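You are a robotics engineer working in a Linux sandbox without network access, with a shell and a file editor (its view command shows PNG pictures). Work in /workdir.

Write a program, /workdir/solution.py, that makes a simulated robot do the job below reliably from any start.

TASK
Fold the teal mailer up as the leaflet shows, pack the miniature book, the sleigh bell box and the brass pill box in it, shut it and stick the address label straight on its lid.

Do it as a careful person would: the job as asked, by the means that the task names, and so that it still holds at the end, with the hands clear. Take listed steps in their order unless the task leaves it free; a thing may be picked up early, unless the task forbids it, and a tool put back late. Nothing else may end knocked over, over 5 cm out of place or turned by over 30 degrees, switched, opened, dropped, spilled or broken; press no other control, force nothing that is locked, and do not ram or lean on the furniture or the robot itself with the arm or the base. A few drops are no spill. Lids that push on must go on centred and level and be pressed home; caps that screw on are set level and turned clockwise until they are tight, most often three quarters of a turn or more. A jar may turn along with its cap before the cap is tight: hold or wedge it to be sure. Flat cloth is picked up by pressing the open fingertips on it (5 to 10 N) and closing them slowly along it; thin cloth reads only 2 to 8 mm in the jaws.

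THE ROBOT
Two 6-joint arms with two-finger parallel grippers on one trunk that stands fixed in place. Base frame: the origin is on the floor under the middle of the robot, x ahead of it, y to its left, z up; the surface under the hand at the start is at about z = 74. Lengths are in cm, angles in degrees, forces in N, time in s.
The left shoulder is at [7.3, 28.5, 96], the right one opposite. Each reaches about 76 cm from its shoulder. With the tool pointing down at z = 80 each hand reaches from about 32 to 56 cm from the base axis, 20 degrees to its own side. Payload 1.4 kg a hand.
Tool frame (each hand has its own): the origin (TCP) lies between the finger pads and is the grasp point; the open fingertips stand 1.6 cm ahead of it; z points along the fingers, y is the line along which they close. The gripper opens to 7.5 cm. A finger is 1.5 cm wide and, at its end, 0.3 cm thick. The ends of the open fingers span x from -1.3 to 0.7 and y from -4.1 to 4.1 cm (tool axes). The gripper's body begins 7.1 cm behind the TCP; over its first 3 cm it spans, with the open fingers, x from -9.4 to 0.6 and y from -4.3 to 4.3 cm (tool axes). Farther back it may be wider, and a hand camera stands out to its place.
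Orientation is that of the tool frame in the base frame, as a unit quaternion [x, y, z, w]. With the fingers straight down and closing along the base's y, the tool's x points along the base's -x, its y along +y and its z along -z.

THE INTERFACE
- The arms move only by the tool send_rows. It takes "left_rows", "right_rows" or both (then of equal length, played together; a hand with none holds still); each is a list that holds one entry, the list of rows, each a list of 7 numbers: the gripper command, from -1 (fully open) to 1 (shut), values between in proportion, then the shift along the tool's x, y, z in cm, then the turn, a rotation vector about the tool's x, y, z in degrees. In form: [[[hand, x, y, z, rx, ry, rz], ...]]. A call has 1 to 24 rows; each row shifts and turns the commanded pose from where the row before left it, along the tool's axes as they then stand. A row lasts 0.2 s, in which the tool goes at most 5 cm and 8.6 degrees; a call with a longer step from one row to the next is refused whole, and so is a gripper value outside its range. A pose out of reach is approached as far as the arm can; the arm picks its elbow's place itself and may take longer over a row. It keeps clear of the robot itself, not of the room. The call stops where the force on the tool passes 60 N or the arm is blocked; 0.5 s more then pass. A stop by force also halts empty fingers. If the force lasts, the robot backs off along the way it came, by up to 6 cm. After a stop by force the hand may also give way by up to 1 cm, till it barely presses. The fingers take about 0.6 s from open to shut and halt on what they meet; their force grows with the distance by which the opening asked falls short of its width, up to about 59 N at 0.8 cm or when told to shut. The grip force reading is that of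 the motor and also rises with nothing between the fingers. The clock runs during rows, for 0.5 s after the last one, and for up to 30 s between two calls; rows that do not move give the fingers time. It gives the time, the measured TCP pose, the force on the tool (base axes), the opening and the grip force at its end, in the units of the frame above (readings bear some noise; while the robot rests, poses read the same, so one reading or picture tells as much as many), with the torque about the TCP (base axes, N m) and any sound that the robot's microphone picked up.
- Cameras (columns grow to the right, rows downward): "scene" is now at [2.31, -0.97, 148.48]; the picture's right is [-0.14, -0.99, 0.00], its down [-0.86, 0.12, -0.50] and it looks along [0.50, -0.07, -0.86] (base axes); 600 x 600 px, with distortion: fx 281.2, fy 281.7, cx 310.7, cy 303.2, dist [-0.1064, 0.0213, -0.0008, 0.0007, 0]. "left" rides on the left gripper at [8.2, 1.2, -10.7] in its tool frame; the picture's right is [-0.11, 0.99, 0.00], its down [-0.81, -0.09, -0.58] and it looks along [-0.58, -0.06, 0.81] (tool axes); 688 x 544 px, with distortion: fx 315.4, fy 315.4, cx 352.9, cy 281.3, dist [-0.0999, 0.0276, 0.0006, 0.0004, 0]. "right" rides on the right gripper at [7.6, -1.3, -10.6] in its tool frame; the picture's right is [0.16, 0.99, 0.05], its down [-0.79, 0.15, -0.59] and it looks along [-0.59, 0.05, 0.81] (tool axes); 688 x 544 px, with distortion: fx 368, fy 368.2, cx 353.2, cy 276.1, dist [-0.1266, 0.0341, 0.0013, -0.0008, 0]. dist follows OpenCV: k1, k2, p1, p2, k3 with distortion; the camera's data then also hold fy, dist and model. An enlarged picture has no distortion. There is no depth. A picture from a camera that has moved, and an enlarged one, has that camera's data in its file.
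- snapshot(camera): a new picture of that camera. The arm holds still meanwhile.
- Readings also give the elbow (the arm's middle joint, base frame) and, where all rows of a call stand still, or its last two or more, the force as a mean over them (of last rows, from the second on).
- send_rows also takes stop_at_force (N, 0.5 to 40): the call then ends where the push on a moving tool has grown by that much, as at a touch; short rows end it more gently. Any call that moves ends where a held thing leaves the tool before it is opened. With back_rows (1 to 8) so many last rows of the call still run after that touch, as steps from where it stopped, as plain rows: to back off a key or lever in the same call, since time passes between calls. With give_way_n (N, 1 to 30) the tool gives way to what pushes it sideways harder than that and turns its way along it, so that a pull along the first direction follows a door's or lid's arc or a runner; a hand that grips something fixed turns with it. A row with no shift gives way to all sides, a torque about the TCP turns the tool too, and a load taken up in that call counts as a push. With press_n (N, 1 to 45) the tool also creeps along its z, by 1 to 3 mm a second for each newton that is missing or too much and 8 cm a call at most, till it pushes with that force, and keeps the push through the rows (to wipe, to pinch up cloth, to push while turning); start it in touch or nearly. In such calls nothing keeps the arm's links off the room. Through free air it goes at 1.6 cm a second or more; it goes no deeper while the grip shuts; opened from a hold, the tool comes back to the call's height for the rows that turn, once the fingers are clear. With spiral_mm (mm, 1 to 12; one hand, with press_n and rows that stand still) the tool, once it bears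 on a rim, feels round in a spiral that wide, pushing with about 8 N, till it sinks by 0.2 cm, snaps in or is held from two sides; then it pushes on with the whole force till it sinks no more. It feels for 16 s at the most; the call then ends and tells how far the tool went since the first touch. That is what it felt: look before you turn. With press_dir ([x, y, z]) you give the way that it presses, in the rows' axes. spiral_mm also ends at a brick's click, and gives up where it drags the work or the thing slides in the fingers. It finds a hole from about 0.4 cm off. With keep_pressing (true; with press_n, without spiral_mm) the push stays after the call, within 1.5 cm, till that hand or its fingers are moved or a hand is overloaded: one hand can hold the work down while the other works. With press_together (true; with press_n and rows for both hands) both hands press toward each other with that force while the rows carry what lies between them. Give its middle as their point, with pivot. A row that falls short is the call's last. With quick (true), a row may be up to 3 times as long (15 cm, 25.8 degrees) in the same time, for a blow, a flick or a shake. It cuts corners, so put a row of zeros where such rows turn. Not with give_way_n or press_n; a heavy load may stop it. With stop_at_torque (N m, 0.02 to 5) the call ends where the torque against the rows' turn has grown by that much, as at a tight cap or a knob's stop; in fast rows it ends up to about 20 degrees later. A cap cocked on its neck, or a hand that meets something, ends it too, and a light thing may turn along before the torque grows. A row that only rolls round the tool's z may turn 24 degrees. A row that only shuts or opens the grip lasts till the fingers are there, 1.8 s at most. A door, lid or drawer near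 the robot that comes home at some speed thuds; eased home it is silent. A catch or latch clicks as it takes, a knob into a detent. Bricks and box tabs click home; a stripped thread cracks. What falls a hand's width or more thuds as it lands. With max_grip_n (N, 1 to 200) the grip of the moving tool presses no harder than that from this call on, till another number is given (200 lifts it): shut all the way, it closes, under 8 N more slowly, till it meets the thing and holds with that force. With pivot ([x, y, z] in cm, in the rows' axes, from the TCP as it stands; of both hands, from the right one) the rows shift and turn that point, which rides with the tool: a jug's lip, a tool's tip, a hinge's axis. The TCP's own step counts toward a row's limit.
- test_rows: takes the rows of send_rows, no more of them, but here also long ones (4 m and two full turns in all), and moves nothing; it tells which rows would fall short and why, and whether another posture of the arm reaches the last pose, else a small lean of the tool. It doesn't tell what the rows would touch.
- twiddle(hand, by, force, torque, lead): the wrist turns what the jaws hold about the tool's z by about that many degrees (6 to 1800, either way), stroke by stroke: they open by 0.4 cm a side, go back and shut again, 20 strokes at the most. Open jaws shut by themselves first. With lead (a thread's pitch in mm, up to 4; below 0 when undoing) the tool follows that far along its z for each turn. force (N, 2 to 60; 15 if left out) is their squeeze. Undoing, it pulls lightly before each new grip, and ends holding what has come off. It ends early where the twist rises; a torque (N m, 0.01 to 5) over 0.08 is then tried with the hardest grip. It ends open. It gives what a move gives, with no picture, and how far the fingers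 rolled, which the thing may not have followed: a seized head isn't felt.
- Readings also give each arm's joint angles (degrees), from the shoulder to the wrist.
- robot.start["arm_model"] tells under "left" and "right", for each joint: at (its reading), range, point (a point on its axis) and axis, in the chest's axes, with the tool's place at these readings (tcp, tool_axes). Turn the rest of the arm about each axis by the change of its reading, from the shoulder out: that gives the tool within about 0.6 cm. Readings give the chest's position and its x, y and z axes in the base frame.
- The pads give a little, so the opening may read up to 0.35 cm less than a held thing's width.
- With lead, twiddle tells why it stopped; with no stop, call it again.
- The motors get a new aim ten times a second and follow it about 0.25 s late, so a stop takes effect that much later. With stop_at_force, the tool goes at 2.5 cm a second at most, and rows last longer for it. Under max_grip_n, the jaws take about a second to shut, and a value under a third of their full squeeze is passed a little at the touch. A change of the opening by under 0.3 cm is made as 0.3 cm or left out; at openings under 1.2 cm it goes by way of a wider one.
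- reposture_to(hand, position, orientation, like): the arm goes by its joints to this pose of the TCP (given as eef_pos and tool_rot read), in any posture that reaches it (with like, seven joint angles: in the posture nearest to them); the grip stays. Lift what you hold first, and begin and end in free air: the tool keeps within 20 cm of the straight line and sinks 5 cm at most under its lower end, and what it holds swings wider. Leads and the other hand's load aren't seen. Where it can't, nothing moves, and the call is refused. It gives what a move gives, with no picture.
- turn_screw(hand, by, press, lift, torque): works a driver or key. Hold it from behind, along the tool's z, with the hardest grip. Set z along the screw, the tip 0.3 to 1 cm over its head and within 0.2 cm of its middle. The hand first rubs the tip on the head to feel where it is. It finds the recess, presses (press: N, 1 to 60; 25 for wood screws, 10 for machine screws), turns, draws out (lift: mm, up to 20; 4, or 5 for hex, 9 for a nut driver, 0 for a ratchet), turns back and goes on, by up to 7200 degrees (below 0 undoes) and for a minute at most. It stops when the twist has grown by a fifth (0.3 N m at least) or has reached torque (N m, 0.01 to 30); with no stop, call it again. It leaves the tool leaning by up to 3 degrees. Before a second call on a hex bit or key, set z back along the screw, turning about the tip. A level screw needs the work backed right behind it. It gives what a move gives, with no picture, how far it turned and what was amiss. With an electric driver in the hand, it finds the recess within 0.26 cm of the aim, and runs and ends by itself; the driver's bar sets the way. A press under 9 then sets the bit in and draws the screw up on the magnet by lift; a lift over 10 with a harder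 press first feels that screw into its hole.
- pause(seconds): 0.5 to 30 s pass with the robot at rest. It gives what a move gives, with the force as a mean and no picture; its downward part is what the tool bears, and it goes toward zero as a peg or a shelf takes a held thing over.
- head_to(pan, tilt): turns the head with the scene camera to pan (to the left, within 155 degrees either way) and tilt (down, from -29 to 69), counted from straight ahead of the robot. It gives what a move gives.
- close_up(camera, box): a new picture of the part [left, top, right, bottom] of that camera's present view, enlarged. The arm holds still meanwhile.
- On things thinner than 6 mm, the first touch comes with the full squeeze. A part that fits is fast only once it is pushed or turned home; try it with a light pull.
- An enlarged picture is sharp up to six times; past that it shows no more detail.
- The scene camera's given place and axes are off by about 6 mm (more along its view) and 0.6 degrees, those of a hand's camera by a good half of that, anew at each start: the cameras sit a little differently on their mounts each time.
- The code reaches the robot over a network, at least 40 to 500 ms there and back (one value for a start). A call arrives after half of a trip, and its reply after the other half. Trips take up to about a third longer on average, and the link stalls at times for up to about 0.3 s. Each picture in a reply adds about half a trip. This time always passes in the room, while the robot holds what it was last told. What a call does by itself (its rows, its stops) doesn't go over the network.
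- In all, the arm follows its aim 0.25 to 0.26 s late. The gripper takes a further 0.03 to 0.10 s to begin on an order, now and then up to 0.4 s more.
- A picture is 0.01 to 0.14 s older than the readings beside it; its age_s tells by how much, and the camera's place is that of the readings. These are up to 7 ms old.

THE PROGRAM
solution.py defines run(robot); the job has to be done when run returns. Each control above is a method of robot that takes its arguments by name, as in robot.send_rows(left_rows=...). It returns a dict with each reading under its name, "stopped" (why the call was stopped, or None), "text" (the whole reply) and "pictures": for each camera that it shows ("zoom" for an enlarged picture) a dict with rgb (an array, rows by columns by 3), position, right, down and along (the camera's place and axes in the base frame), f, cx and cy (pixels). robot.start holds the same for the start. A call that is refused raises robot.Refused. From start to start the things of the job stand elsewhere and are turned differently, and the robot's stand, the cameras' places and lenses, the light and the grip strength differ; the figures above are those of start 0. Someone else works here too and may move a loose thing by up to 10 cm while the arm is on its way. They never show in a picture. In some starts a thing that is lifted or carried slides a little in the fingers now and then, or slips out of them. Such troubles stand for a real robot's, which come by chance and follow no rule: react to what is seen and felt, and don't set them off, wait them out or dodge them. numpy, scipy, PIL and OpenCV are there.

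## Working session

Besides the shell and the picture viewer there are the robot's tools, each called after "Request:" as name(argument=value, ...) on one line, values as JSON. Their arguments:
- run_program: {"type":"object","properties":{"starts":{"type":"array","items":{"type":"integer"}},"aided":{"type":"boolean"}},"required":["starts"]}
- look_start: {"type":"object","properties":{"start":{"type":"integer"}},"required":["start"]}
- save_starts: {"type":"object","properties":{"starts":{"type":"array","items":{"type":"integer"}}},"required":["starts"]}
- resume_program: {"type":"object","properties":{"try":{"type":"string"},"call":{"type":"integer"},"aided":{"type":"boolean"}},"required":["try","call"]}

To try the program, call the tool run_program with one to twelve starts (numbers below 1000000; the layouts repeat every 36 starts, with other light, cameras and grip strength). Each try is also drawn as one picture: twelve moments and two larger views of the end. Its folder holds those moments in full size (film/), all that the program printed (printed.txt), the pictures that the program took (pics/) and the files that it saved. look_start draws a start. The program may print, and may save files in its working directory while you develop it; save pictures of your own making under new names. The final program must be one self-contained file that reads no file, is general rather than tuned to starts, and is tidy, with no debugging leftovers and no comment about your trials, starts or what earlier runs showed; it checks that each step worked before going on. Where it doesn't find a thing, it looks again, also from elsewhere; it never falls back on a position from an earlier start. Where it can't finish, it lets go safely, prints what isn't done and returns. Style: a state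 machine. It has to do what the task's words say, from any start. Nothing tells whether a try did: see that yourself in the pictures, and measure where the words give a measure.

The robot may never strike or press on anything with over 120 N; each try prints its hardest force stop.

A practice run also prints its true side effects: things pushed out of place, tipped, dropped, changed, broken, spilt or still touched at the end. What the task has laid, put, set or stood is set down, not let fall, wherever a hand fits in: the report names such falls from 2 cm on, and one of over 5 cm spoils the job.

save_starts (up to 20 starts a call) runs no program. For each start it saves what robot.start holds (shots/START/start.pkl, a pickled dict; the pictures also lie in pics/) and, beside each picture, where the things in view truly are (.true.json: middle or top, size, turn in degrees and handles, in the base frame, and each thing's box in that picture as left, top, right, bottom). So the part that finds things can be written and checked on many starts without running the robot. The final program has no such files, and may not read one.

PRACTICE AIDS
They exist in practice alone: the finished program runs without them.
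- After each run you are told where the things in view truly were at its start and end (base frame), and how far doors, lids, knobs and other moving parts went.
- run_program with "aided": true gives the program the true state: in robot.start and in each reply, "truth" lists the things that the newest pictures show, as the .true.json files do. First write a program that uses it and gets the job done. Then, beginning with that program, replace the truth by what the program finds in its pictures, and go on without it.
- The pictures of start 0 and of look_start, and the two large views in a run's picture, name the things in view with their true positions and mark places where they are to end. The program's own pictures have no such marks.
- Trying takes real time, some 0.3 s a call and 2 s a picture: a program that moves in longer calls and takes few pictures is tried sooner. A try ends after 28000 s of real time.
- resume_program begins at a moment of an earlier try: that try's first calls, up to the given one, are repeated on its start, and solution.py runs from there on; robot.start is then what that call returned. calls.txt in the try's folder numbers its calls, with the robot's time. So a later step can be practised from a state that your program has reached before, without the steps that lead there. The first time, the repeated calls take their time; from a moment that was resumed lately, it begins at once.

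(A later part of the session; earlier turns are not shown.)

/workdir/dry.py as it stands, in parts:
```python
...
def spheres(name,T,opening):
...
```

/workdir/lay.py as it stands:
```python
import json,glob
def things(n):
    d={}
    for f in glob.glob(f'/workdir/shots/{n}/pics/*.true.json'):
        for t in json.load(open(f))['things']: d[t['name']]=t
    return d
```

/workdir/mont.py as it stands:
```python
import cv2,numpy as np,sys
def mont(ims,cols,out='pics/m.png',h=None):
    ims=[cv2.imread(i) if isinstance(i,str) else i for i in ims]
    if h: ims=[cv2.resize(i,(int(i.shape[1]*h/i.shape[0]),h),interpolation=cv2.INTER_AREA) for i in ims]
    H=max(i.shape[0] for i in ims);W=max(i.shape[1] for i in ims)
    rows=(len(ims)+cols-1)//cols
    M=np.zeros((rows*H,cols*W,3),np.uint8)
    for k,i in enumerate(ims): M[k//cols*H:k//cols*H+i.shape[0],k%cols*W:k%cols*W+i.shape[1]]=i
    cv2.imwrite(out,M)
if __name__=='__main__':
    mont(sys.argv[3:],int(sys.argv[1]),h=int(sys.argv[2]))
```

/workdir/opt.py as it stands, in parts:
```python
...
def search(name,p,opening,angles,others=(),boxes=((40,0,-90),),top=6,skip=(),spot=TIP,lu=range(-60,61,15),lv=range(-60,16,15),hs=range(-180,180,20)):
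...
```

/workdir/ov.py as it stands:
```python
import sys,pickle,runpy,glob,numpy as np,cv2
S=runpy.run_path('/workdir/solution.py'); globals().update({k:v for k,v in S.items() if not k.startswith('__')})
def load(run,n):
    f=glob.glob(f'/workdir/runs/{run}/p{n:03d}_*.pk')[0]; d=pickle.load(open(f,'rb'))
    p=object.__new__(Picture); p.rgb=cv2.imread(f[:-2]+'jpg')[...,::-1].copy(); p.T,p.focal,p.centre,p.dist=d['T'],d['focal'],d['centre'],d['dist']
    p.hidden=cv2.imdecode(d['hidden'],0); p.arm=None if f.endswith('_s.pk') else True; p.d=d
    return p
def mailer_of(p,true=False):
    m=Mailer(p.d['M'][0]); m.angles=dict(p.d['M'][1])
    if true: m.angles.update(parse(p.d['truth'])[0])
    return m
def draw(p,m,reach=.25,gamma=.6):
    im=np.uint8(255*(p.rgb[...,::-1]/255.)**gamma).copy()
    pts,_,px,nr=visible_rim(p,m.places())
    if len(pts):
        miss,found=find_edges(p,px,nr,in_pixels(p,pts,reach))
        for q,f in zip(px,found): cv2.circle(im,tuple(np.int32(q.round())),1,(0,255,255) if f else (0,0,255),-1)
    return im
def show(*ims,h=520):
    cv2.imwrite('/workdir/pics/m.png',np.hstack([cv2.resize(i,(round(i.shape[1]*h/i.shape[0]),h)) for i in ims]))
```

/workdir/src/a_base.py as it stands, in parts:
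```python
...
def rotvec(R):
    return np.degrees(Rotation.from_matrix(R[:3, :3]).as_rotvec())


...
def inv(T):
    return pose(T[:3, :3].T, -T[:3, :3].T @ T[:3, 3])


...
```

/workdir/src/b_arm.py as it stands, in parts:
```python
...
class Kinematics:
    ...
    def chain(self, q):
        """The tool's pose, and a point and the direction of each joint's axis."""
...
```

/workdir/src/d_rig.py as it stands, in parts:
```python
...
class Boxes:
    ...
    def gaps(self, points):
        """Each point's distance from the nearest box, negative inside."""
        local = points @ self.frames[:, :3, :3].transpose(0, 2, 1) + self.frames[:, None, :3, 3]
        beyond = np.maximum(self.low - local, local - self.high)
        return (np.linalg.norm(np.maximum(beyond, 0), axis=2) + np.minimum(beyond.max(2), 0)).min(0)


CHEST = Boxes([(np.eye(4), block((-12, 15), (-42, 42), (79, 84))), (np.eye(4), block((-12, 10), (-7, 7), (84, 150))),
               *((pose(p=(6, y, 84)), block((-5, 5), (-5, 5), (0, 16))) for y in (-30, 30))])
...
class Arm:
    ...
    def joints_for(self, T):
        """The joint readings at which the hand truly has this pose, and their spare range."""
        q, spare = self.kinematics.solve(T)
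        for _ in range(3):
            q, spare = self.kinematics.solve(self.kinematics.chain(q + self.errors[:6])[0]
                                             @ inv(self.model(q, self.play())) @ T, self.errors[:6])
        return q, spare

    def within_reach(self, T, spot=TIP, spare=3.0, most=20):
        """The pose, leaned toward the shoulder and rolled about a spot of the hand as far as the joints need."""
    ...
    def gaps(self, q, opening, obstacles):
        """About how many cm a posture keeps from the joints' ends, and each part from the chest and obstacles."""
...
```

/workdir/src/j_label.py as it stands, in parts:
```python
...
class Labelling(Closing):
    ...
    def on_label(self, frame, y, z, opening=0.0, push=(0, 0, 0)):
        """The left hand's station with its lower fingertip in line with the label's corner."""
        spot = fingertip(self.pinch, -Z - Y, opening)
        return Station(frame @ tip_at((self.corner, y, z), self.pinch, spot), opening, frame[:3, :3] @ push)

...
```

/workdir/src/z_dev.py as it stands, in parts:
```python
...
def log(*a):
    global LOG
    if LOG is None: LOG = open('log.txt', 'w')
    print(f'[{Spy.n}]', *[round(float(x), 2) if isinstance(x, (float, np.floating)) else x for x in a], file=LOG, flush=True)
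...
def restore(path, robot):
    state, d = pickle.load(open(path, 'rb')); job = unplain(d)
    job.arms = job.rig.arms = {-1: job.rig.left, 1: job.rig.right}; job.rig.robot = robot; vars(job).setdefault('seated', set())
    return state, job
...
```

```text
truly, at the end (base frame, cm): teal mailer middle [40.1, 5.4, 73.4], turned -89.0 degrees; address label middle [39.3, 5.7, 79.7], turned -89.0 degrees; label feeder middle [26.3, 49.7, 77.0], turned -87.0 degrees; mailing carton left flap middle [46.7, 48.8, 82.6], turned to 7.0 degrees (shut -90.0, open 60.0); mailing carton back flap middle [52.7, 57.6, 83.1], turned to 4.0 degrees (shut -90.0, open 60.0); mailing carton front flap middle [56.9, 45.4, 83.1], turned to 6.0 degrees (shut -90.0, open 60.0); mailing carton middle [54.8, 51.6, 76.4], turned 19.0 degrees; mailing carton right flap middle [62.8, 54.3, 82.6], turned to 5.0 degrees (shut -90.0, open 60.0); teal mailer left wall top middle [40.0, 14.9, 79.7], turned to 91.3 degrees (shut 90.0, open 0.0); teal mailer left front ear middle [36.7, 14.9, 76.5], turned to 89.7 degrees (shut 90.0, open 0.0); teal mailer left outer wall middle [40.0, 15.2, 76.6], turned to 89.6 degrees (shut 90.0, open 0.0); teal mailer left inner wall middle [40.0, 14.5, 76.6], turned to 88.0 degrees (shut 90.0, open 0.0); teal mailer left lid wing middle [40.1, 14.0, 77.2], turned to 92.8 degrees (shut 90.0, open 0.0); order tray middle [44.2, -17.4, 73.9], turned -74.0 degrees
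truly, parts that move: teal mailer right inner wall turns from 90 (shut) to 0 (open) degrees: 0 at the start, 0 to 110.3 on the way, 86.3 at the end; teal mailer left front ear turns from 90 (shut) to 0 (open) degrees: -0 at the start, -2.2 to 166.6 on the way, 89.7 at the end; teal mailer left outer wall turns from 90 (shut) to 0 (open) degrees: -0 at the start, -1.7 to 90.5 on the way, 89.6 at the end; teal mailer right wall top turns from 90 (shut) to 0 (open) degrees: 0 at the start, 0 to 95.4 on the way, 93.1 at the end; teal mailer left wall top turns from 90 (shut) to 0 (open) degrees: 0 at the start, -0.1 to 99 on the way, 91.3 at the end; teal mailer right outer wall turns from 90 (shut) to 0 (open) degrees: -0 at the start, -0.4 to 91.2 on the way, 89.6 at the end; teal mailer left inner wall turns from 90 (shut) to 0 (open) degrees: 0 at the start, 0 to 108.1 on the way, 88 at the end; teal mailer front wall turns from 90 (shut) to 0 (open) degrees: 0 at the start, 0 to 135.5 on the way, 89.4 at the end

start 4: the program ran to its end; ended at 1328 s after 668 calls; force stops 0; side effects: none; picture: runs/118_start4/film.png
truly, at the start (base frame, cm): teal mailer middle [43.5, 1.5, 73.3], turned -99.0 degrees; miniature book middle [50.4, -41.4, 74.4], turned 47.0 degrees; teal mailer inside top [43.9, 1.4, 73.4], turned -99.0 degrees; sleigh bell box middle [39.9, -30.5, 74.7], turned 15.0 degrees; brass pill box middle [43.0, -38.6, 74.5], turned 137.0 degrees; address label middle [43.8, 37.4, 80.6], turned -122.0 degrees; teal mailer right inner wall middle [40.4, -18.2, 73.3], turned to 0.0 degrees (shut 90.0, open 0.0); label feeder middle [46.9, 35.5, 76.9], turned -122.0 degrees; teal mailer right wall top middle [41.0, -14.8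, 73.3], turned to 0.0 degrees (shut 90.0, open 0.0); teal mailer right outer wall middle [41.5, -11.3, 73.3], turned to -0.0 degrees (shut 90.0, open 0.0); teal mailer right front ear middle [32.8, -9.1, 73.3], turned to -0.0 degrees (shut 90.0, open 0.0); order tray middle [45.2, -36.2, 73.7], turned 26.0 degrees; teal mailer right back ear middle [50.5, -11.9, 73.3], turned to 0.0 degrees (shut 90.0, open 0.0); mailing carton front flap middle [58.1, 28.4, 82.9], turned to 6.0 degrees (shut -90.0, open 60.0); mailing carton left flap middle [64.8, 36.9, 82.4], turned to 7.0 degrees (shut -90.0, open 60.0); teal mailer left inner wall middle [46.6, 21.2, 73.3], turned to 0.0 degrees (shut 90.0, open 0.0)
truly, at the end (base frame, cm): teal mailer middle [43.2, 6.1, 73.3], turned -99.0 degrees; address label middle [43.1, 6.4, 79.5], turned -99.0 degrees; label feeder middle [47.0, 35.5, 76.9], turned -122.0 degrees; order tray middle [45.3, -36.0, 73.7], turned 26.0 degrees; mailing carton front flap middle [58.1, 28.4, 82.9], turned to 6.0 degrees (shut -90.0, open 60.0); teal mailer left wall top middle [44.6, 15.5, 79.6], turned to 90.7 degrees (shut 90.0, open 0.0); teal mailer left front ear middle [41.4, 16.0, 76.3], turned to 89.8 degrees (shut 90.0, open 0.0); mailing carton left flap middle [64.8, 36.9, 82.4], turned to 7.0 degrees (shut -90.0, open 60.0); teal mailer left outer wall middle [44.7, 15.8, 76.4], turned to 89.6 degrees (shut 90.0, open 0.0); teal mailer left inner wall middle [44.6, 15.1, 76.5], turned to 88.7 degrees (shut 90.0, open 0.0); teal mailer left lid wing middle [44.6, 14.5, 77.0], turned to 93.9 degrees (shut 90.0, open 0.0)
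truly, parts that move: teal mailer right inner wall turns from 90 (shut) to 0 (open) degrees: 0 at the start, 0 to 112.1 on the way, 88.2 at the end; teal mailer right wall top turns from 90 (shut) to 0 (open) degrees: 0 at the start, 0 to 91.4 on the way, 91.2 at the end; teal mailer right outer wall turns from 90 (shut) to 0 (open) degrees: -0 at the start, -1.3 to 90.6 on the way, 89.6 at the end; teal mailer right front ear turns from 90 (shut) to 0 (open) degrees: -0 at the start, -2.4 to 165.4 on the way, 89.8 at the end; teal mailer right back ear turns from 90 (shut) to 0 (open) degrees: 0 at the start, -2.6 to 157.4 on the way, 89.5 at the end; mailing carton front flap turns from -90 (shut) to 60 (open) degrees: 6 at the start, 6 to 6 on the way, 6 at the end; mailing carton left flap turns from -90 (shut) to 60 (open) degrees: 7 at the start, 7 to 7 on the way, 7 at the end; teal mailer left inner wall turns from 90 (shut) to 0 (open) degrees: 0 at the start, 0 to 113.1 on the way, 88.7 at the end

start 19: the program ran to its end; ended at 1293 s after 709 calls; force stops 0; side effects: none; picture: runs/118_start19/film.png
truly, at the start (base frame, cm): teal mailer middle [45.7, 5.7, 74.5], turned -163.0 degrees; miniature book middle [33.5, -43.3, 75.7], turned -96.0 degrees; teal mailer inside top [45.9, 5.3, 74.6], turned -163.0 degrees; sleigh bell box middle [34.0, -29.7, 75.9], turned -37.0 degrees; brass pill box middle [33.0, -37.2, 75.8], turned 171.0 degrees; address label middle [47.6, 36.2, 81.8], turned -121.0 degrees; label feeder middle [50.7, 34.3, 78.1], turned -121.0 degrees; teal mailer right lid wing middle [40.6, -14.8, 74.5], turned to 0.0 degrees (shut 90.0, open 0.0); teal mailer right back ear middle [36.8, -6.4,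 74.5], turned to 0.0 degrees (shut 90.0, open 0.0); teal mailer right inner wall middle [26.7, -0.2, 74.5], turned to -0.0 degrees (shut 90.0, open 0.0); teal mailer right wall top middle [30.0, 0.8, 74.5], turned to -0.0 degrees (shut 90.0, open 0.0); order tray middle [33.8, -37.3, 74.9], turned -2.0 degrees; teal mailer right outer wall middle [33.3, 1.8, 74.5], turned to -0.0 degrees (shut 90.0, open 0.0); teal mailer lid middle [51.1, -11.4, 74.5], turned to -0.0 degrees (shut 90.0, open 0.0); teal mailer front wall middle [43.1, 14.3, 74.5], turned to 0.0 degrees (shut 90.0, open 0.0); teal mailer back wall middle [48.4, -3.0, 74.5], turned to -0.0 degrees (shut 90.0, open 0.0)
truly, at the end (base frame, cm): teal mailer middle [43.6, 6.2, 74.5], turned -98.0 degrees; address label middle [43.5, 6.6, 80.7], turned -96.0 degrees; order tray middle [33.7, -37.3, 74.9], turned -2.0 degrees; label feeder middle [50.8, 34.3, 78.1], turned -121.0 degrees; teal mailer left wall top middle [45.0, 15.6, 80.8], turned to 91.2 degrees (shut 90.0, open 0.0); teal mailer left front ear middle [41.7, 16.0, 77.5], turned to 89.8 degrees (shut 90.0, open 0.0); teal mailer left outer wall middle [45.0, 15.9, 77.6], turned to 89.6 degrees (shut 90.0, open 0.0); teal mailer left inner wall middle [44.9, 15.2, 77.7], turned to 88.2 degrees (shut 90.0, open 0.0); teal mailer left lid wing middle [44.9, 14.7, 78.2], turned to 92.2 degrees (shut 90.0, open 0.0)
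truly, parts that move: teal mailer right lid wing turns from 90 (shut) to 0 (open) degrees: 0 at the start, -23.8 to 165.8 on the way, 95 at the end; teal mailer right back ear turns from 90 (shut) to 0 (open) degrees: 0 at the start, -2.7 to 157.2 on the way, 89.5 at the end; teal mailer right inner wall turns from 90 (shut) to 0 (open) degrees: -0 at the start, -0 to 111.5 on the way, 87.8 at the end; teal mailer right wall top turns from 90 (shut) to 0 (open) degrees: -0 at the start, -0 to 92.5 on the way, 91.6 at the end; teal mailer right outer wall turns from 90 (shut) to 0 (open) degrees: -0 at the start, -0.8 to 90.6 on the way, 89.6 at the end; teal mailer lid turns from 90 (shut) to 0 (open) degrees: -0 at the start, -6.2 to 91.5 on the way, 91.4 at the end; teal mailer front wall turns from 90 (shut) to 0 (open) degrees: 0 at the start, 0 to 135.5 on the way, 89.4 at the end; teal mailer back wall turns from 90 (shut) to 0 (open) degrees: -0 at the start, -0 to 91.2 on the way, 90.9 at the end
```

```bash
cd /workdir && ./ls_ 118 200 | grep -v 'heard: click, click\]'
```

```text
== runs/118_start1
[444] TEXT [stopped in row 8 (right hand): the held thing left the tool; the commanded pose is now the measured one]
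[449] TROUBLE [pack:1795, stow:1781] the pill box slipped from the fingers
[455] STATE pack the pill box 1
[515] TROUBLE [pack:1795, pick:1759] the book is not in the fingers
[519] STATE pack the book 1
[733] END cpu 48.46
== runs/118_start12
[343] TEXT [stopped in row 4 (right hand): the held thing left the tool; the commanded pose is now the measured one]
[424] STATE roll the right side over 1
[452] TEXT [stopped in row 4 (right hand): the held thing left the tool; the commanded pose is now the measured one]
[776] STATE turn the box to the label 1
[828] END cpu 59.73
== runs/118_start19
[407] TEXT [stopped in row 3 (left hand): the held thing left the tool; the commanded pose is now the measured one]
[418] TEXT [stopped in row 11 (left hand): the held thing left the tool; the commanded pose is now the measured one]
[709] END cpu 48.62
== runs/118_start2
[634] TEXT ["left hand out of reach, row 6 (row 6: the arm would meet the robots body; short by 0.6 cm and 0.0 degrees)"]
[634] TROUBLE [peel_label:2035, scoop_label:2012, move:450, follow:475] a move was cut short (out of reach)
[639] STATE peel the label 1
[647] TEXT ["left hand out of reach, row 6 (row 6: the arm would meet the robots body; short by 0.6 cm and 0.0 degrees)"]
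[647] TROUBLE [peel_label:2035, scoop_label:2012, move:450, follow:475] a move was cut short (out of reach)
[652] STATE peel the label 2
[660] TEXT ["left hand out of reach, row 6 (row 6: the arm would meet the robots body; short by 0.6 cm and 0.0 degrees)"]
[660] TROUBLE [peel_label:2035, scoop_label:2012, move:450, follow:475] a move was cut short (out of reach)
[665] STATE peel the label 3
[673] TEXT ["left hand out of reach, row 6 (row 6: the arm would meet the robots body; short by 0.6 cm and 0.0 degrees)"]
[673] TROUBLE [peel_label:2035, scoop_label:2012, move:450, follow:475] a move was cut short (out of reach)
[679] END cpu 46.35
== runs/118_start20
[396] TEXT [stopped in row 4 (left hand): the held thing left the tool; the commanded pose is now the measured one]
[633] TROUBLE [peel_label:2051] the label is still on its feeder
[637] STATE peel the label 1
[652] TROUBLE [peel_label:2051] the label is still on its feeder
[656] STATE peel the label 2
[672] TROUBLE [peel_label:2051] the label is still on its feeder
[676] STATE peel the label 3
[725] END cpu 51.68
== runs/118_start26
[333] TEXT [stopped in row 2 (right hand): the held thing left the tool; the commanded pose is now the measured one]
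[354] TEXT [stopped in row 4 (right hand): the held thing left the tool; the commanded pose is now the measured one]
[359] TEXT [stopped in row 2 (right hand): the force on the tool passed its limit at 83 N (the readings are from after the stop); the commanded pose is now the measured one]
[359] TROUBLE [first_side:1651, roll_side:1639, move:450, follow:475] a move was cut short (stopped in row 2 (right hand): the force on the tool passed its limit at 83 N (the readings are from after t
[372] STATE roll the right side over 1
[417] TEXT [stopped in row 3 (left hand): the held thing left the tool; the commanded pose is now the measured one]
[697] END cpu 45.91
== runs/118_start28
[395] TEXT [stopped in row 3 (left hand): the held thing left the tool; the commanded pose is now the measured one]
[404] TEXT [stopped in row 4 (left hand): the held thing left the tool; the commanded pose is now the measured one]
[694] END cpu 49.37
== runs/118_start31
[333] TEXT [stopped in row 4 (right hand): the held thing left the tool; the commanded pose is now the measured one]
[339] TEXT [stopped in row 2 (right hand): the held thing left the tool; the commanded pose is now the measured one]
[420] TEXT [stopped in row 4 (left hand): the held thing left the tool; the commanded pose is now the measured one]
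[703] END cpu 46.06
== runs/118_start33
[322] TROUBLE [first_side:1650, press_ears:1571] the front and back walls do not stand upright
[341] STATE roll the right side over 1
[746] END cpu 51.06
== runs/118_start34
[425] TEXT [stopped in row 8 (left hand): the held thing left the tool; the commanded pose is now the measured one]
[437] way left 0.68 [-7. 0. 8.] [-7. 0. 8.]
[717] END cpu 50.36
== runs/118_start4
[383] TEXT [heard: click, click, stopped in row 14 (left hand): the held thing left the tool; the commanded pose is now the measured one]
[668] END cpu 45.92
== runs/118_start5
[349] TEXT [stopped in row 1 (right hand): the held thing left the tool; the commanded pose is now the measured one]
[436] TEXT [stopped in row 1 (left hand): the held thing left the tool; the commanded pose is now the measured one]
[447] TEXT [stopped in row 4 (left hand): the held thing left the tool; the commanded pose is now the measured one]
[740] END cpu 50.13
```

```bash
cd /workdir && cat src/j_label.py src/h_pack.py
```

```text
ON_LID = pose(p=(0, -0.1, HIGH + CARD))


class Labelling(Closing):
    """Peels the label off its feeder by a front corner, lays it on the lid and presses it down."""

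    corner, pinch, nip = 3.3, np.eye(3), (-1.9, 0.5)

    def on_label(self, frame, y, z, opening=0.0, push=(0, 0, 0)):
        """The left hand's station with its lower fingertip in line with the label's corner."""
        spot = fingertip(self.pinch, -Z - Y, opening)
        return Station(frame @ tip_at((self.corner, y, z), self.pinch, spot), opening, frame[:3, :3] @ push)

    def over_label(self, frame, opening, lift, force=0.0):
        """The left hand's station, stood upright, with its far fingertip over the label's middle strip."""
        R = turn(X, math.degrees(math.acos(abs(self.pinch[2, 1]))) - 98) @ self.pinch
        return Station(frame @ tip_at((self.corner, 1.2, lift), R, fingertip(R, Y, opening)), opening, -force * Z)

    def peeled(self, angle):
        """The frame of the label's pinched side once it is bent up by an angle."""
        side = np.sign(self.corner)
        return self.label @ about(side * LABEL_X / 3 * X, -side * Y, angle)

    def plan_pinch(self, places):
        """Chooses how to pinch the label, and the first of the box's places at which the arm can lay it so."""
        arm, obstacles = self.rig.left, Boxes(self.fixtures.values())

        def merit(option):
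            k, side, bend, skew = option
            self.corner, self.pinch = 3.3 * side, turn(X, -bend) @ pointing(turn(Z, skew) @ -Y, side * X)
            stations = [self.on_label(self.label, -5, 1, OPEN), self.on_label(self.label, -2, 8),
                        self.on_label(self.peeled(30), -2, 1),
                        self.on_label(places[k] @ ON_LID, 0.5, 8), self.on_label(places[k] @ ON_LID, -2, 0.5),
                        self.over_label(places[k] @ ON_LID, 3.0, 2.0)]
            room = min(1.6, *(arm.room(station.pose, obstacles) for station in stations))
            return room - 0.15 * k - 0.02 * bend - 0.02 * abs(skew)

        best = max(product(range(len(places)), (1, -1), (50, 60, 70, 77), (0, -15, 15, -30, 30)), key=merit)
        log('pinch', best, merit(best) + 1)
        merit(best)
        return places[best[0]]

    def face_label(self):
        """Turns the shut box, if need be, so that the left arm can bring the label onto it."""
        self.look()
        if not self.find_label(self.rig.picture()):
            self.turn_head(*((15, 58), (0, 62))[self.attempt % 2])
            return False
        others = [self.best_place(pose(turn(Z, yaw), (42, 6, self.table)), []) for yaw in (-90, -103, -116, -129)]
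        place = self.plan_pinch([self.mailer.T, *others])
        if place is self.mailer.T:
            return True
        self.drag(place, [[(s * 10.5, 0, 5, 90 - 90 * s) for s in (-1, 1)]], squeeze=7)
        return apart(self.mailer.T, place)[1] < 6

    def scoop_label(self):
        """Bends the label's overhanging strip up with the lower finger and shuts the fingers on it."""
        arm, at = self.rig.left, partial(self.on_label, self.label)
        sine, cosine = np.abs(self.pinch[1:, 1])
        depth, hinge = min(1.5, OPEN * cosine - 0.6), np.array([-LABEL_Y / 3, 0])
        under = [hinge + polar(2 * LABEL_Y / 3, 180 - angle) + (depth * cosine / sine + 0.45, -depth) for angle in (0, 15, 25, 36)]
        nip = hinge + 0.46 * np.array([-cosine, sine])
        self.swing({arm: at(-5.2, 2.5, OPEN)})
        self.rig.move({arm: [at(y, z, OPEN) for y, z in [(-5.2, -depth), *under]]}, 3)
        self.peek('scooped', arm)
        self.rig.move({arm: [*[at(*nip + (-0.1, 0.05), 1.5)] * 3, *[at(*nip, 0, 1.5 * self.pinch[:, 2])] * 5]}, 2, max_grip_n=200)

    def peel_label(self):
        arm = self.rig.left
        if self.label_on_lid() is not None:
            return True
        if not self.find_label(self.rig.picture()):
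            return False
        obstacles = self.obstacles(arm)
        views = [arm.within_reach(tip_at(self.label[:3, 3] + [1, 2, 6], turn(Z, heading) @ hand((-11, 4))), TIP, 6, 50)
                 for heading in (-70, -40, -100, 0, 90)]
        self.swing({arm: Station(max(views, key=lambda T: min(arm.room(T, obstacles), 3)), OPEN)})
        self.rig.wait()
        before = self.rig.picture(arm)
        label, _ = match_label(before, self.label, 3, 0.2, range(-20, 21, 2))
        label, match = match_label(before, label, 0.5, 0.07, np.arange(-1.5, 1.6, 0.5))
        log('label', label[:3, 3], rotvec(label)[2], match)
        if match < 0.25:
            raise Trouble("the label does not show in the hand's camera")
        self.label, at = label, partial(self.on_label, label)
        self.plan_pinch([self.mailer.T])
        self.scoop_label()
        self.nip = y, z = apply(inv(label) @ arm.pose(), TIP)[1:]
        log('nip', y, z, arm.opening)
        for angle, force in ((6, 2), (12, 3), (18, 4), (24, 5), (30, 6), (30, 8)):
            self.rig.move({arm: [self.on_label(self.peeled(angle), y, z, 0, force * Z)] * 2}, 2)
            log('peel', angle, apply(inv(label) @ arm.pose(), TIP), arm.opening, arm.pushing())
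            if force > 3 and arm.pushing()[2] < 0.45 * force:
                break
        else:
            raise Trouble("the label does not come off its feeder")
        self.rig.move({arm: [self.on_label(self.peeled(angle), y, z + 3), at(y - 0.5, 9)]}, 5)
        spots = (apply(label, block(range(-4, 5), rows, (0,))) for rows in ((0, 2, 4), (6, 7, 8)))
        (was, now), (_, bare) = ([np.median(sample(view.rgb, view.project(area)[None])) for view in (before, after)]
                                 for after in [self.rig.picture(arm)] for area in spots)
        log('peeled', was, now, bare, true_of('address label'), true_of('feeder'))
        if now > max(0.7 * was, 1.7 * bare):
            raise Trouble("the label is still on its feeder")
        return True

    def lay_label(self):
        """Sets the hanging label's far edge on the lid, lowers the rest and spreads the fingers to free its corner."""
        arm, (y, z) = self.rig.left, self.nip
        if self.label_on_lid() is not None:
            return True
        at, holding = (partial(station, self.mailer.T @ ON_LID) for station in (self.on_label, self.over_label))

        def sloped(angle, lift=0.0):
            back, up = polar(4 * LABEL_Y / 3, angle)
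            return at(y + 4 * LABEL_Y / 3 - back, z + up + lift)

        slope = math.degrees(math.acos(abs(self.pinch[2, 1])))
        self.rig.move({arm: [sloped(slope, 5)]}, 10)
        self.rig.move({arm: [sloped(slope, 1)]}, 5)
        self.rig.move({arm: [sloped(angle) for angle in np.linspace(slope, 0, 6)]}, 2)
        self.peek('laid', arm)
        log(true_of('address label'))
        self.rig.move({arm: [at(y, z + 0.2, 1.5), holding(3.0, 0.7), *[holding(3.0, -0.3, 8)] * 3]}, 3)
        self.peek('held', arm)
        log(true_of('address label'))
        self.rig.move({arm: [holding(opening, -0.3, 8) for opening in (*np.linspace(3.0, OPEN, 12), OPEN, OPEN)]}, 3)
        self.peek('off', arm)
        log(true_of('address label'))
        self.rig.move({arm: [holding(OPEN, 0.5), holding(OPEN, 5)]}, 4)
        self.withdraw(-1)
        return self.label_on_lid() is not None

    def label_on_lid(self):
        """The label's pose on the lid as the head sees it, or None."""
        self.look(slide=3)
        picture = self.overview()
        label, match = match_sketch(picture, teal_of(picture)[..., 1] < 0.15, [(1.0, LABEL)], self.mailer.T @ ON_LID,
                                    3.5, 0.1, range(-12, 13))
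        log('on lid', apply(inv(self.mailer.T), label[:3, 3]), rotvec(inv(self.mailer.T) @ label)[2], match, true_of('address label'))
        return label if match > 0.35 else None

    def press_label(self):
        arm, label = self.rig.right, self.label_on_lid()
        if label is None:
            return False
        stations = []
        for spot in apply(label, block((-3.3, 0, 3.3), (3.1, 0, -3.1), (0,))):
            up, down = (tip_at(spot + lift * Z, hand((-15, -10))) for lift in (1.5, -0.3))
            stations += [Station(up, 0.0), *[Station(down, 0.0, -4 * Z)] * 3, Station(up, 0.0)]
        self.swing({arm: raised(stations[0], 4)})
        self.rig.move({arm: stations + [raised(stations[-1], 4)]}, 4)
        self.withdraw(1)
        label = self.label_on_lid()
        return label is not None and apart(self.mailer.T, label)[1] < 6 and self.is_shut()


IN_VIEW = np.array([2.0, 0.0, 8.0])
PADS = TIP - 0.8 * Z


class Packing(Folding):
    """Packs the things in a row: the pill box in the middle, the others on either side of it."""

    pill_radius = 2.3

    def spot(self, thing):
        """Where the head sees a thing's top, in the box or on the table."""
        top = pose(p=(0, 0, thing.high + 0.5))
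        for pan, tilt, middle in ((0, 62, -30), (-15, 55, -35), (0, 62, 10)):
            found = (find_thing(self.overview(), thing, self.mailer.T @ top, 10, 0.15)
                     or find_thing(self.rig.picture(), thing, pose(p=(44, middle, self.table)) @ top, 34, 0.25))
            if found:
                log('at', thing.name, apply(inv(self.mailer.T), found[0][:3, 3])[:2])
                return found[0]
            self.turn_head(pan, tilt)
        raise Trouble(f"the {thing.name} is not to be seen")

    def inspect(self, thing, top):
        """A thing's pose and width as the right hand's camera sees it from above."""
        arm = self.rig.right
        obstacles, sight = self.obstacles(arm), unit(IN_VIEW - arm.camera_at)
        for _ in range(3):
            views = [arm.within_reach(top @ tip_at(0, turn(Z, heading) @ hand((20, 0)), IN_VIEW), IN_VIEW, 10, 60)
                     for heading in (0, 180, 30, 210, -30, 150, 60, 240, -60, 120, 90, -90)]
            view = max(views, key=lambda T: min(arm.room(T, obstacles), 3) - round(10 * T[2, :3] @ sight, 1))
            self.swing({arm: Station(view, OPEN)})
            self.rig.wait()
            found = find_thing(self.rig.picture(arm), thing, top, 15, 0.08)
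            if not found:
                break
            log(thing.name, found[0][:2, 3], rotvec(found[0])[2], found[1], true_of(thing.name))
            if apart(top, found[0])[0] < 3:
                return found
            top = found[0]
        raise Trouble(f"the {thing.name} does not show in the hand's camera")

    def pick(self, thing, top):
        """Grips a thing across its width and lifts it; gives the lean of the hand that holds it."""
        arm, row = self.rig.right, None
        if thing is PILL_BOX:
            row = self.mailer.T[:3, 1] if self.boxed(top) else (self.spot(BOOK) - self.spot(BELL_BOX))[:3, 3]
        top, width = self.inspect(thing, top)
        if thing is PILL_BOX:
            top, width = pose(pointing(Z, row) @ DOWN, top[:3, 3]), 1.57 * width
        obstacles = self.obstacles(arm)

        def grasp(heading, lean, tilt, lift=0.0):
            R = top[:3, :3] @ turn(Z, heading) @ turn(X, tilt) @ hand((-lean, 0))
            return tip_at((*top[:2, 3], self.table + 1.4 + lift), R, PADS)

        def merit(option):
            room = min(2.5, *(arm.room(grasp(*option, lift), obstacles) for lift in (0, 4)))
            return room + 0.01 * option[1] - 0.08 * abs(option[2]) - 0.001 * apart(arm.aim, grasp(*option))[1]

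        option = max(product((0, 180), (28, 20, 10, 0, -10), (0, -5, 5, -10, 10)), key=merit)
        at = partial(grasp, *option)
        self.swing({arm: Station(at(4), min(width + 1.6, OPEN))})
        self.rig.move({arm: [at(1), Station(at(-0.2), None, -1.5 * Z)]}, 3)
        lift = (arm.pose() - at(0))[2, 3]
        self.peek(f'down {option} {merit(option):.1f} {lift:.2f}', arm)
        for height in np.arange(lift, 1.2, 0.3):
            if self.shut(arm, [at(height), Station(at(height + 0.1), 0.0)], 10) < width + 0.05 + 0.1 * self.attempt:
                break
            # The tray's rim is in the jaws too, so the next grip is a little higher.
            self.rig.move({arm: [Station(arm.aim, min(width + 1.6, OPEN))] * 4})
        self.rig.move({arm: [at(4)]}, 4)
        if not 3.3 < arm.opening < width + 1:
            raise Trouble(f"the {thing.name} is not in the fingers")
        return option[1]

    def stow(self, thing, side, lean):
        """Carries the held thing into the box and sets it on the floor, in the middle or to one side."""
        arm, width = self.rig.right, self.rig.right.opening + 0.1
        depth, back = (0.9, 35) if side else (-1.6, 26)
        droop = 0.55 * thing.long * abs(math.sin(math.radians(back - lean)))
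        if not side:
            self.pill_radius = width / 2

        def at(out, lift, tilt=14, opening=None, force=0.0, nearer=0.0):
            point = (side * (self.pill_radius + width / 2 + out), depth - nearer, CARD + 0.9 + 0.04 * tilt * abs(side) + lift)
            return self.station(point, turn(Y, -side * tilt) @ sided(1, 0, -back), opening, -force * Z, PADS)

        if not self.boxed(arm.aim):
            beside = self.station((17, -1, 5.5 + droop), sided(1, 0, -back), spot=PADS)
            self.swing({arm: beside}, 10)
            self.rig.move({arm: [raised(beside, 4)]})
        self.rig.move({arm: [at(0.6, HIGH + 1.5 + droop, nearer=1.0)]})
        self.peek('over', arm)
        if arm.opening < 3:
            raise Trouble(f"the {thing.name} slipped from the fingers")
        self.rig.move({arm: [at(0.6, 4 + droop), at(0.6, 1 + droop), at(0.6, 0, force=2), at(0, 0, 8, force=1.5)]}, 3)
        self.peek('set', arm)
        self.rig.move({arm: [at(0, 0, 8, width + 0.6)] * 4 + [at(0, 2.5, 8), at(-0.5, HIGH + 1.5, 8, nearer=0.5),
                             at(-0.5, HIGH + 4, 8, nearer=depth + 3)]}, 4, max_grip_n=200)

    def boxed(self, T, across=9.0, depth=6.0):
        return (np.abs(apply(inv(self.mailer.T), T[:3, 3])[:2]) < (across, depth)).all()

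    def pack(self, thing, side):
        limits = (7, 4.5) if self.attempt > 2 else (5.9, 2) if side else (1.2, 3.4)
        self.look()
        top = self.spot(thing)
        if not self.boxed(top, *limits):
            self.stow(thing, side, self.pick(thing, top))
            self.withdraw(1)
            self.look()
            top = self.spot(thing)
        return self.boxed(top, *limits)
```

```bash
cd /workdir && f(){ awk -F'[][]' -v a=$2 -v b=$3 '$2>=a && $2<=b' runs/$1/log.txt | sed -E 's/ +/ /g; s/\[ /[/g' | cut -c1-${4:-170}; }; f 118_start2 622 636; echo; f 118_start20 616 695 | grep -vE 'LOOK|on lid|anchor'; echo; f 118_start26 325 360 | grep -vE 'LOOK|anchor'; echo;  f 118_start12 335 425 | grep -E 'palm|leaned|squeezed|click|Or='
```

```text
[625] LOOK [41.9 6.2] -90.4 343/402 | true @41.6,6.8,-90
[625] dragged [42. 6.] -90.0 @41.6,6.8,-90
[626] STATE peel the label 
[627] LOOK [41.9 6.2] -90.4 344/402 | true @41.6,6.8,-90
[628] on lid [-3.6 -1.91 6.61] -3.0 0.19 [(25.1, 30.8, 80.6, -85.0, 0)]
[629] label [25.18 30. 80.91] -87.0 0.65 [(25.1, 30.8, 80.6, -85.0, 0)]
[632] label [25.3 30.14 80.91] -84.5 0.47
[632] pinch (0, 1, 77, 0) 1.06
[634] TEXT ["left hand out of reach, approached as far as the arm can: row 6 (row 6: the arm would meet the robot's body; short by 0.6 cm and 0.0 degrees)"]
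[634] TROUBLE ['peel_label:2035', 'scoop_label:2012', 'move:450', 'follow:475'] a move was cut short (out of reach)
[636] anchor left [27.82 47.53 102.62]

[617] label [34.25 38.22 82.25] -114.0 0.72 [(35.0, 37.6, 81.7, -113.0, 0)]
[617] pinch (0, -1, 50, -15) 1.3
[618] STATE peel the label 
[621] label [34.25 38.22 82.25] -114.0 0.72 [(35.0, 37.6, 81.7, -113.0, 0)]
[624] label [34.54 38.53 82.25] -113.0 0.46
[624] pinch (0, -1, 50, -15) 1.3
[627] scooped lid=92 tuck=88 Wl=95 @40.3,8.5,-89 | [-32.1 -3.2 10.1] [-0.1 0.4 0.4] 7.49
[628] nip -1.48 0.39 0.0
[629] peel 6 [-3.08 -1.28 1. ] 0.0 [0.45 0.06 0.23]
[630] peel 12 [-2.93 -1. 1.52] 0.0 [0.11 -0.01 -0.22]
[631] peel 18 [-2.55 -0.71 1.85] 0.0 [0.02 0.45 0.18]
[633] peeled 154.0 234.0 79.0 [(35.0, 37.6, 81.7, -113.0, 0)] [(38.4, 36.1, 77.9, -113.0, 0)]
[633] TROUBLE ['peel_label:2051'] the label is still on its feeder
[637] STATE peel the label 1
[640] label [34.25 38.22 82.25] -114.0 0.72 [(35.0, 37.6, 81.7, -113.0, 0)]
[643] label [34.53 38.54 82.25] -113.5 0.46
[643] pinch (0, -1, 50, -15) 1.3
[646] scooped lid=92 tuck=88 Wl=95 @40.3,8.5,-89 | [-32.2 -3.3 9.9] [-0.4 -0.2 1.1] 7.49
[647] nip -1.34 0.44 0.0
[648] peel 6 [-3.11 -1.18 0.95] 0.0 [0.35 0.29 0.32]
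[649] peel 12 [-2.87 -0.84 1.31] 0.0 [-1.15 0.71 1.44]
[650] peel 18 [-2.66 -0.62 1.78] 0.0 [-0.35 0.54 0.55]
[652] peeled 160.0 247.0 84.0 [(35.0, 37.6, 81.7, -114.0, 0)] [(38.4, 36.1, 77.9, -114.0, 0)]
[652] TROUBLE ['peel_label:2051'] the label is still on its feeder
[656] STATE peel the label 2
[659] label [34.25 38.22 82.25] -114.0 0.72 [(35.0, 37.6, 81.7, -114.0, 0)]
[662] label [34.53 38.54 82.25] -113.5 0.46
[662] pinch (0, -1, 50, -15) 1.3
[665] scooped lid=92 tuck=88 Wl=95 @40.3,8.5,-89 | [-32.2 -3.2 9.7] [-0.8 -0.8 2. ] 7.49
[666] nip -1.44 0.35 0.0
[667] peel 6 [-3.01 -1.33 0.61] 0.0 [-0.74 0.7 1.91]
[668] peel 12 [-2.81 -0.97 1.16] 0.0 [-1.5 0.85 1.81]
[669] peel 18 [-2.6 -0.76 1.46] 0.0 [-1.76 1.04 2.06]
[670] peel 24 [-2.2 -0.57 1.79] 0.0 [-1.81 0.89 1.97]
[672] peeled 158.0 232.0 78.0 [(35.1, 37.6, 81.7, -114.0, 0)] [(38.5, 36.1, 77.9, -114.0, 0)]
[672] TROUBLE ['peel_label:2051'] the label is still on its feeder
[676] STATE peel the label 3
[679] label [34.52 38.32 82.25] -114.0 0.71 [(35.1, 37.6, 81.7, -114.0, 0)]
[682] label [34.65 38.62 82.25] -114.0 0.47
[682] pinch (0, -1, 50, -15) 1.3
[685] scooped lid=92 tuck=88 Wl=95 @40.3,8.5,-89 | [-32.2 -3.1 9.8] [-0.7 -0.3 1.6] 7.49
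[686] nip -1.9 0.22 0.0
[687] peel 6 [-3.11 -1.8 0.66] 0.0 [0.15 0.12 0.74]
[688] peel 12 [-2.98 -1.77 0.92] 0.0 [0.3 -0.39 1.18]
[689] peel 18 [-2.82 -1.75 1.09] 0.0 [0.84 -0.73 1.46]
[691] peeled 162.0 76.0 78.0 [(33.8, 38.5, 88.5, -119.0, 59)] [(38.6, 36.1, 77.9, -115.0, 0)]
[692] STATE lay the label on the lid 

[326] followed | [8.5 -0.3 6. ] [-0.8 -0.8 -2.7] 3.48 | [-7.1 -0.4 4.8] [-4.2 -0.7 -21.9] 3.12
[328] 135 FEl=121 BEl=121 Or=78 Tr=56 Ir=63 FEr=98 Wr=-3 @40.0,2.0,-92 | [7.9 -0.1 5.9] [-3.2 3.8 -11.5] 3.19
[330] low FEl=130 BEl=122 Or=79 Tr=49 Ir=73 FEr=97 Wr=-3 @42.0,3.6,-80 | [6.3 3.2 5.8] [-2.2 4.4 -19.2] 3.7
[332] squeezed FEl=130 BEl=122 Tr=12 Ir=122 Wr=-3 @42.0,3.6,-80 | [6.3 3.3 5.7] [-0.3 3.6 -15.9] 1.94
[333] TEXT ['stopped in row 2 (right hand): the held thing left the tool; the commanded pose is now the measured one']
[336] squeezed FEl=140 Tr=56 Ir=121 Wr=-3 @42.6,3.9,-85 | [6.1 2.8 4.7] [0.9 0.7 -11.2] 0.96
[340] leaned 0.88 FEl=130 Tr=70 Ir=109 @42.1,3.2,-86 | [6.7 2.7 2.5] [2.8 5.3 -3.9] 1.08
[342] palm [7.7 -4.2 7. ] FEl=131 Tr=69 Ir=111 @42.3,3.3,-85 | [7. 2.3 1.3] [0.3 15.3 -33.3] 1.06
[345] leaned 0.95 FEl=130 Tr=77 Ir=103 @42.4,3.2,-85 | [6.8 3.1 2.4] [3.3 1.5 -0.6] 1.08
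[347] palm [7.9 -4.1 6.9] FEl=129 Tr=76 Ir=104 @42.4,3.2,-85 | [7.2 2.4 1.2] [0.7 14.5 -32.2] 1.08
[350] leaned 0.8 back=86 FEl=127 Tr=79 Ir=101 @42.4,3.0,-85 | [7. 3.1 2.3] [3.3 1.1 -0.3] 1.06
[352] palm [8. -4.1 6.9] back=85 FEl=127 Tr=80 Ir=101 @42.4,3.0,-85 | [7.4 2.4 1.1] [0.5 14.7 -32.2] 1.03
[353] TEXT ['heard: click, click']
[354] TEXT ['stopped in row 4 (right hand): the held thing left the tool; the commanded pose is now the measured one']
[356] leaned 1.02 FEl=101 Tr=83 Ir=98 @42.2,2.7,-85 | [7.1 3. 2.3] [-1.2 1.8 -2.6] 0.89
[358] palm [8.3 -4.2 6.9] FEl=100 Tr=82 Ir=98 @42.2,2.7,-85 | [7.7 2.3 1.1] [0.1 15.7 -33.7] 0.89
[359] TEXT ['stopped in row 2 (right hand): the force on the tool passed its limit at 83 N (the readings are from after the stop); the commanded pose is now the measured 
[359] TROUBLE ['first_side:1651', 'roll_side:1639', 'move:450', 'follow:475'] a move was cut short (stopped in row 2 (right hand): the force on the tool passed its limit 

[340] squeezed FEl=116 BEl=117 Tr=64 Ir=115 @42.6,-3.0,-91 | [9.3 -0.4 0.7] [1.4 -1. 2.1] 0.87
[345] leaned 0.88 Tr=69 Ir=111 @42.6,-2.9,-91 | [9.3 2.2 1.3] [-0.2 -0.6 0.5] 0.85
[347] palm [9.6 -4.8 6.1] BEl=81 Tr=69 Ir=111 @42.6,-2.9,-91 | [9.5 1.4 -0. ] [0.3 15.7 -33.6] 0.85
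[350] leaned 0.95 BEl=80 Tr=72 Ir=102 @42.6,-2.9,-90 | [9.2 2.4 1.3] [0.8 2.2 -0.7] 1.47
[352] palm [9.4 -4.8 6.1] BEl=80 Tr=71 Ir=104 @42.6,-2.9,-90 | [9.3 1.4 -0. ] [0.5 15.1 -33. ] 1.36
[355] leaned 0.8 BEl=79 Tr=69 Ir=111 @42.6,-2.9,-90 | [9.4 2.4 1.3] [0.5 2.2 -1. ] 0.92
[357] palm [9.6 -4.7 6.1] BEl=78 Tr=70 Ir=110 @42.6,-2.9,-90 | [9.5 1.5 0. ] [0.3 14.8 -32.9] 0.92
[360] leaned 1.02 BEl=77 Tr=69 Ir=110 @42.6,-2.9,-90 | [9.3 3. 1.6] [0.5 -0.3 0.4] 1.1
[362] palm [9.5 -4.4 6. ] BEl=77 Tr=70 Ir=109 @42.6,-2.9,-90 | [9.5 2. 0.2] [0.3 12.1 -30.4] 1.13
[365] leaned 0.7 BEl=77 Tr=69 Ir=111 @42.6,-2.9,-90 | [9.4 3. 1.5] [0.2 -0.9 0.9] 0.9
[367] palm [9.6 -4.4 6.1] BEl=76 Tr=69 Ir=111 @42.6,-2.9,-90 | [9.5 2. 0.1] [0.4 12.3 -30.3] 0.9
[373] clicks 0
[374] LOOK [42.9 -2.5] -90.3 Or=52 Tr=50 Ir=63 250/512 | true Or=51 Tr=42 Ir=67 @42.6,-2.9,-90
[376] LOOK [42.9 -2.5] -90.3 FEl=80 BEl=73 274/499 BEl:7/17 | true Or=51 Tr=42 Ir=67 @42.6,-2.9,-90
[377] LOOK [42.9 -2.5] -90.3 280/501 | true Or=51 Tr=42 Ir=67 @42.6,-2.9,-90
[386] LOOK [42.9 -7.9] -89.0 268/500 | true Or=51 Tr=42 Ir=67 @42.5,-8.3,-89
[388] LOOK [42.9 -7.9] -89.0 192/324 | true front=81 back=76 FEl=80 Or=51 Tr=42 Ir=67 @42.5,-8.3,-89
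[398] ear [40. -12. 98.] 2.5 front=79 back=76 FEl=166 BEl=76 Or=51 Ir=67 @42.5,-8.3,-89 | [-5.8 -4.4 1.1] [0.9 -0.3 -0. ] 0.0
[404] ear [35. 5. 93.] 2.5 front=79 back=72 FEl=100 BEl=160 Or=51 Ir=67 @42.5,-8.3,-89 | [-5.5 4.5 1.8] [0.1 0.6 0. ] 0.0
[410] LOOK [42.9 -7.9] -88.9 front=78 back=70 FEl=101 BEl=97 470/537 back:4/19 | true Or=51 Tr=42 Ir=67 @42.5,-8.3,-89
[412] LOOK [42.9 -8. ] -88.9 471/537 | true Or=51 Tr=42 Ir=67 @42.5,-8.3,-89
[421] LOOK [42.8 -3.4] -91.0 488/558 | true Or=50 Tr=42 Ir=66 @42.5,-3.7,-91
[423] LOOK [42.8 -3.4] -91.0 Or=51 Tr=46 Ir=63 472/539 | true Or=50 Tr=42 Ir=66 @42.5,-3.7,-91
[425] LOOK [42.8 -3.4] -91.0 FEl=101 BEl=97 FEr=92 BEr=100 475/544 | true Or=50 Tr=42 Ir=66 @42.5,-3.7,-91
```

```bash
cd /workdir && cat > palms.py <<'E'
import sys,re,glob
for d in sorted(glob.glob(f'runs/{sys.argv[1]}_start*')):
    o=''
    for l in open(d+'/log.txt'):
        l=re.sub(r' +',' ',l).replace('[ ','[')
        if ' rolling ' in l: o+='\n   '
        if ' followed ' in l: o+='F'
        if 'TEXT' in l: o+='C'*l.count('click')+'s'*('left the tool' in l)
        if ' palm ' in l:
            v=re.search(r'palm \[(.*?)\]',l)[1].split(); t=re.search(r'T[lr]=(\d+)',l)
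            o+=f" ({v[0]},{v[1]},{v[2]} T{t[1] if t else '~'})"
    print(d[5:].replace('_start','/'),o)
E
python3 palms.py 118; cat > t5.py <<'E'
from all import *
import ov
from lay import things
print([(n,*np.round(things(n)['address label']['centre'][:2]).astype(int).tolist(),int(things(n)['address label']['yaw'])) for n in range(36) if 'address label' in things(n) and things(n)['address label']['centre'][0]<33])
st_,J=ov.restore('runs/118_start2/ck639.pkl',None); arm=J.rig.left
s=J.on_label(J.label,-5.2,-1.09,7.5); q=arm.joints_for(arm.within_reach(s.pose))[0]; C=arm.kinematics.chain(q)[0]
print(q.round(),(C-s.pose)[:3,3],rotvec(C@inv(s.pose)))
for T in (s.pose,C):
    a,t=spheres('left',T,7.5); d=CHEST.gaps(a[:,:3])-a[:,3]; print({k:(round(d[t==k].min(),1),a[t==k][d[t==k].argmin(),:3].round().tolist()) for k in set(t) if d[t==k].min()<4})
for f in sorted(glob.glob('runs/118_start*/')):
    _,K=ov.restore(sorted(glob.glob(f+'ck*'))[-2],None); a=K.rig.left; C=a.kinematics.chain(a.joints_for(s.pose)[0])[0]
    b,t=spheres('left',C,7.5); d=CHEST.gaps(b[:,:3])-b[:,3]; print(round(d.min(),1),t[d.argmin()],end='; ')
E
sed -i '1a import glob' t5.py; python3 t5.py; python3 mont.py 3 400 runs/118_start20/p624_l.jpg runs/118_start20/p627_s.jpg runs/118_start20/p633_l.jpg
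```

```text
118/1 
    (9.7,-4.,6.3 T74)CC (9.7,-4.3,6.2 T~)
   CC (-9.8,-5.2,6.1 T81)s
118/12 
   s (9.6,-4.8,6.1 T69) (9.4,-4.8,6.1 T71) (9.6,-4.7,6.1 T70) (9.5,-4.4,6. T70) (9.6,-4.4,6.1 T69)
   s (9.6,-4.7,6.1 T70) (9.6,-4.4,6.1 T70) (9.6,-4.3,6.1 T71)CC (9.6,-4.4,5.9 T~)
    (-10.1,-5.,6.5 T75)CC (-9.9,-4.3,6.3 T~)
118/19 
   CC (9.8,-4.4,6. T~)
   ss (-9.7,-4.8,6. T78)CC (-9.7,-4.5,5.9 T~)
118/2 
   CC (9.8,-4.1,6. T~)
   FCC (-9.8,-3.9,6.1 T~)
118/20 
   CC (9.7,-4.,6.1 T~)
   CCs (-9.5,-4.4,5.8 T82)
118/26 
   FFFs (7.7,-4.2,7. T69) (7.9,-4.1,6.9 T76) (8.,-4.1,6.9 T80)CCs (8.3,-4.2,6.9 T82)
   sFCC (-10.,-4.2,6. T~)
118/28 
   CC (9.7,-4.,6. T~)
   ss (-9.7,-4.1,6.3 T71)CC (-9.7,-4.1,6.1 T~)
118/31 
   s (9.9,-3.8,6.1 T70)s (9.9,-3.8,6.1 T70) (9.9,-4.,6. T77)CC (9.9,-4.,5.9 T~)
   sCC (-9.7,-3.8,6.5 T80)
118/33 
   CC (9.8,-4.5,6.1 T~)
   CC (-9.9,-4.2,5.9 T~)
118/34 
   CC (9.7,-5.1,6.4 T~)
   sCC (-9.6,-5.7,5.6 T81)
118/4 
   CC (9.8,-4.4,6.2 T~)
   CCs (-9.3,-3.9,7.1 T83)
118/5 
    (9.4,-4.4,5.9 T70) (9.4,-4.1,5.9 T70) (9.3,-4.2,5.9 T69)sCC (9.3,-4.3,5.7 T~)
   sFsCC (-9.7,-3.8,6.5 T80)
[(2, 25, 31, -85), (7, 26, 36, -50), (9, 30, 54, -59), (11, 28, 50, -83), (13, 26, 48, -94), (16, 30, 25, -68), (17, 30, 40, -85), (23, 26, 51, -83), (25, 25, 42, -66), (26, 32, 37, -88), (30, 32, 45, -84), (31, 23, 50, -87)]
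[-27. -14. 158.  27.  -7.  58.] [-0.34  0.93 -0.38] [0.31 1.38 0.24]
{np.str_('upper'): (np.float64(2.7), [6.0, 30.0, 106.0]), np.str_('carr'): (np.float64(3.0), [18.0, 26.0, 87.0]), np.str_('fing'): (np.float64(2.7), [18.0, 26.0, 85.0])}
{np.str_('upper'): (np.float64(2.7), [6.0, 30.0, 106.0]), np.str_('carr'): (np.float64(2.7), [18.0, 26.0, 87.0]), np.str_('fing'): (np.float64(2.3), [18.0, 27.0, 85.0])}
2.5 carr; 2.9 upper; 2.8 upper; 2.3 fing; 2.7 upper; 2.6 upper; 2.8 upper; 2.5 fing; 2.7 carr; 2.5 carr; 2.1 fing; 2.7 fing; 
```

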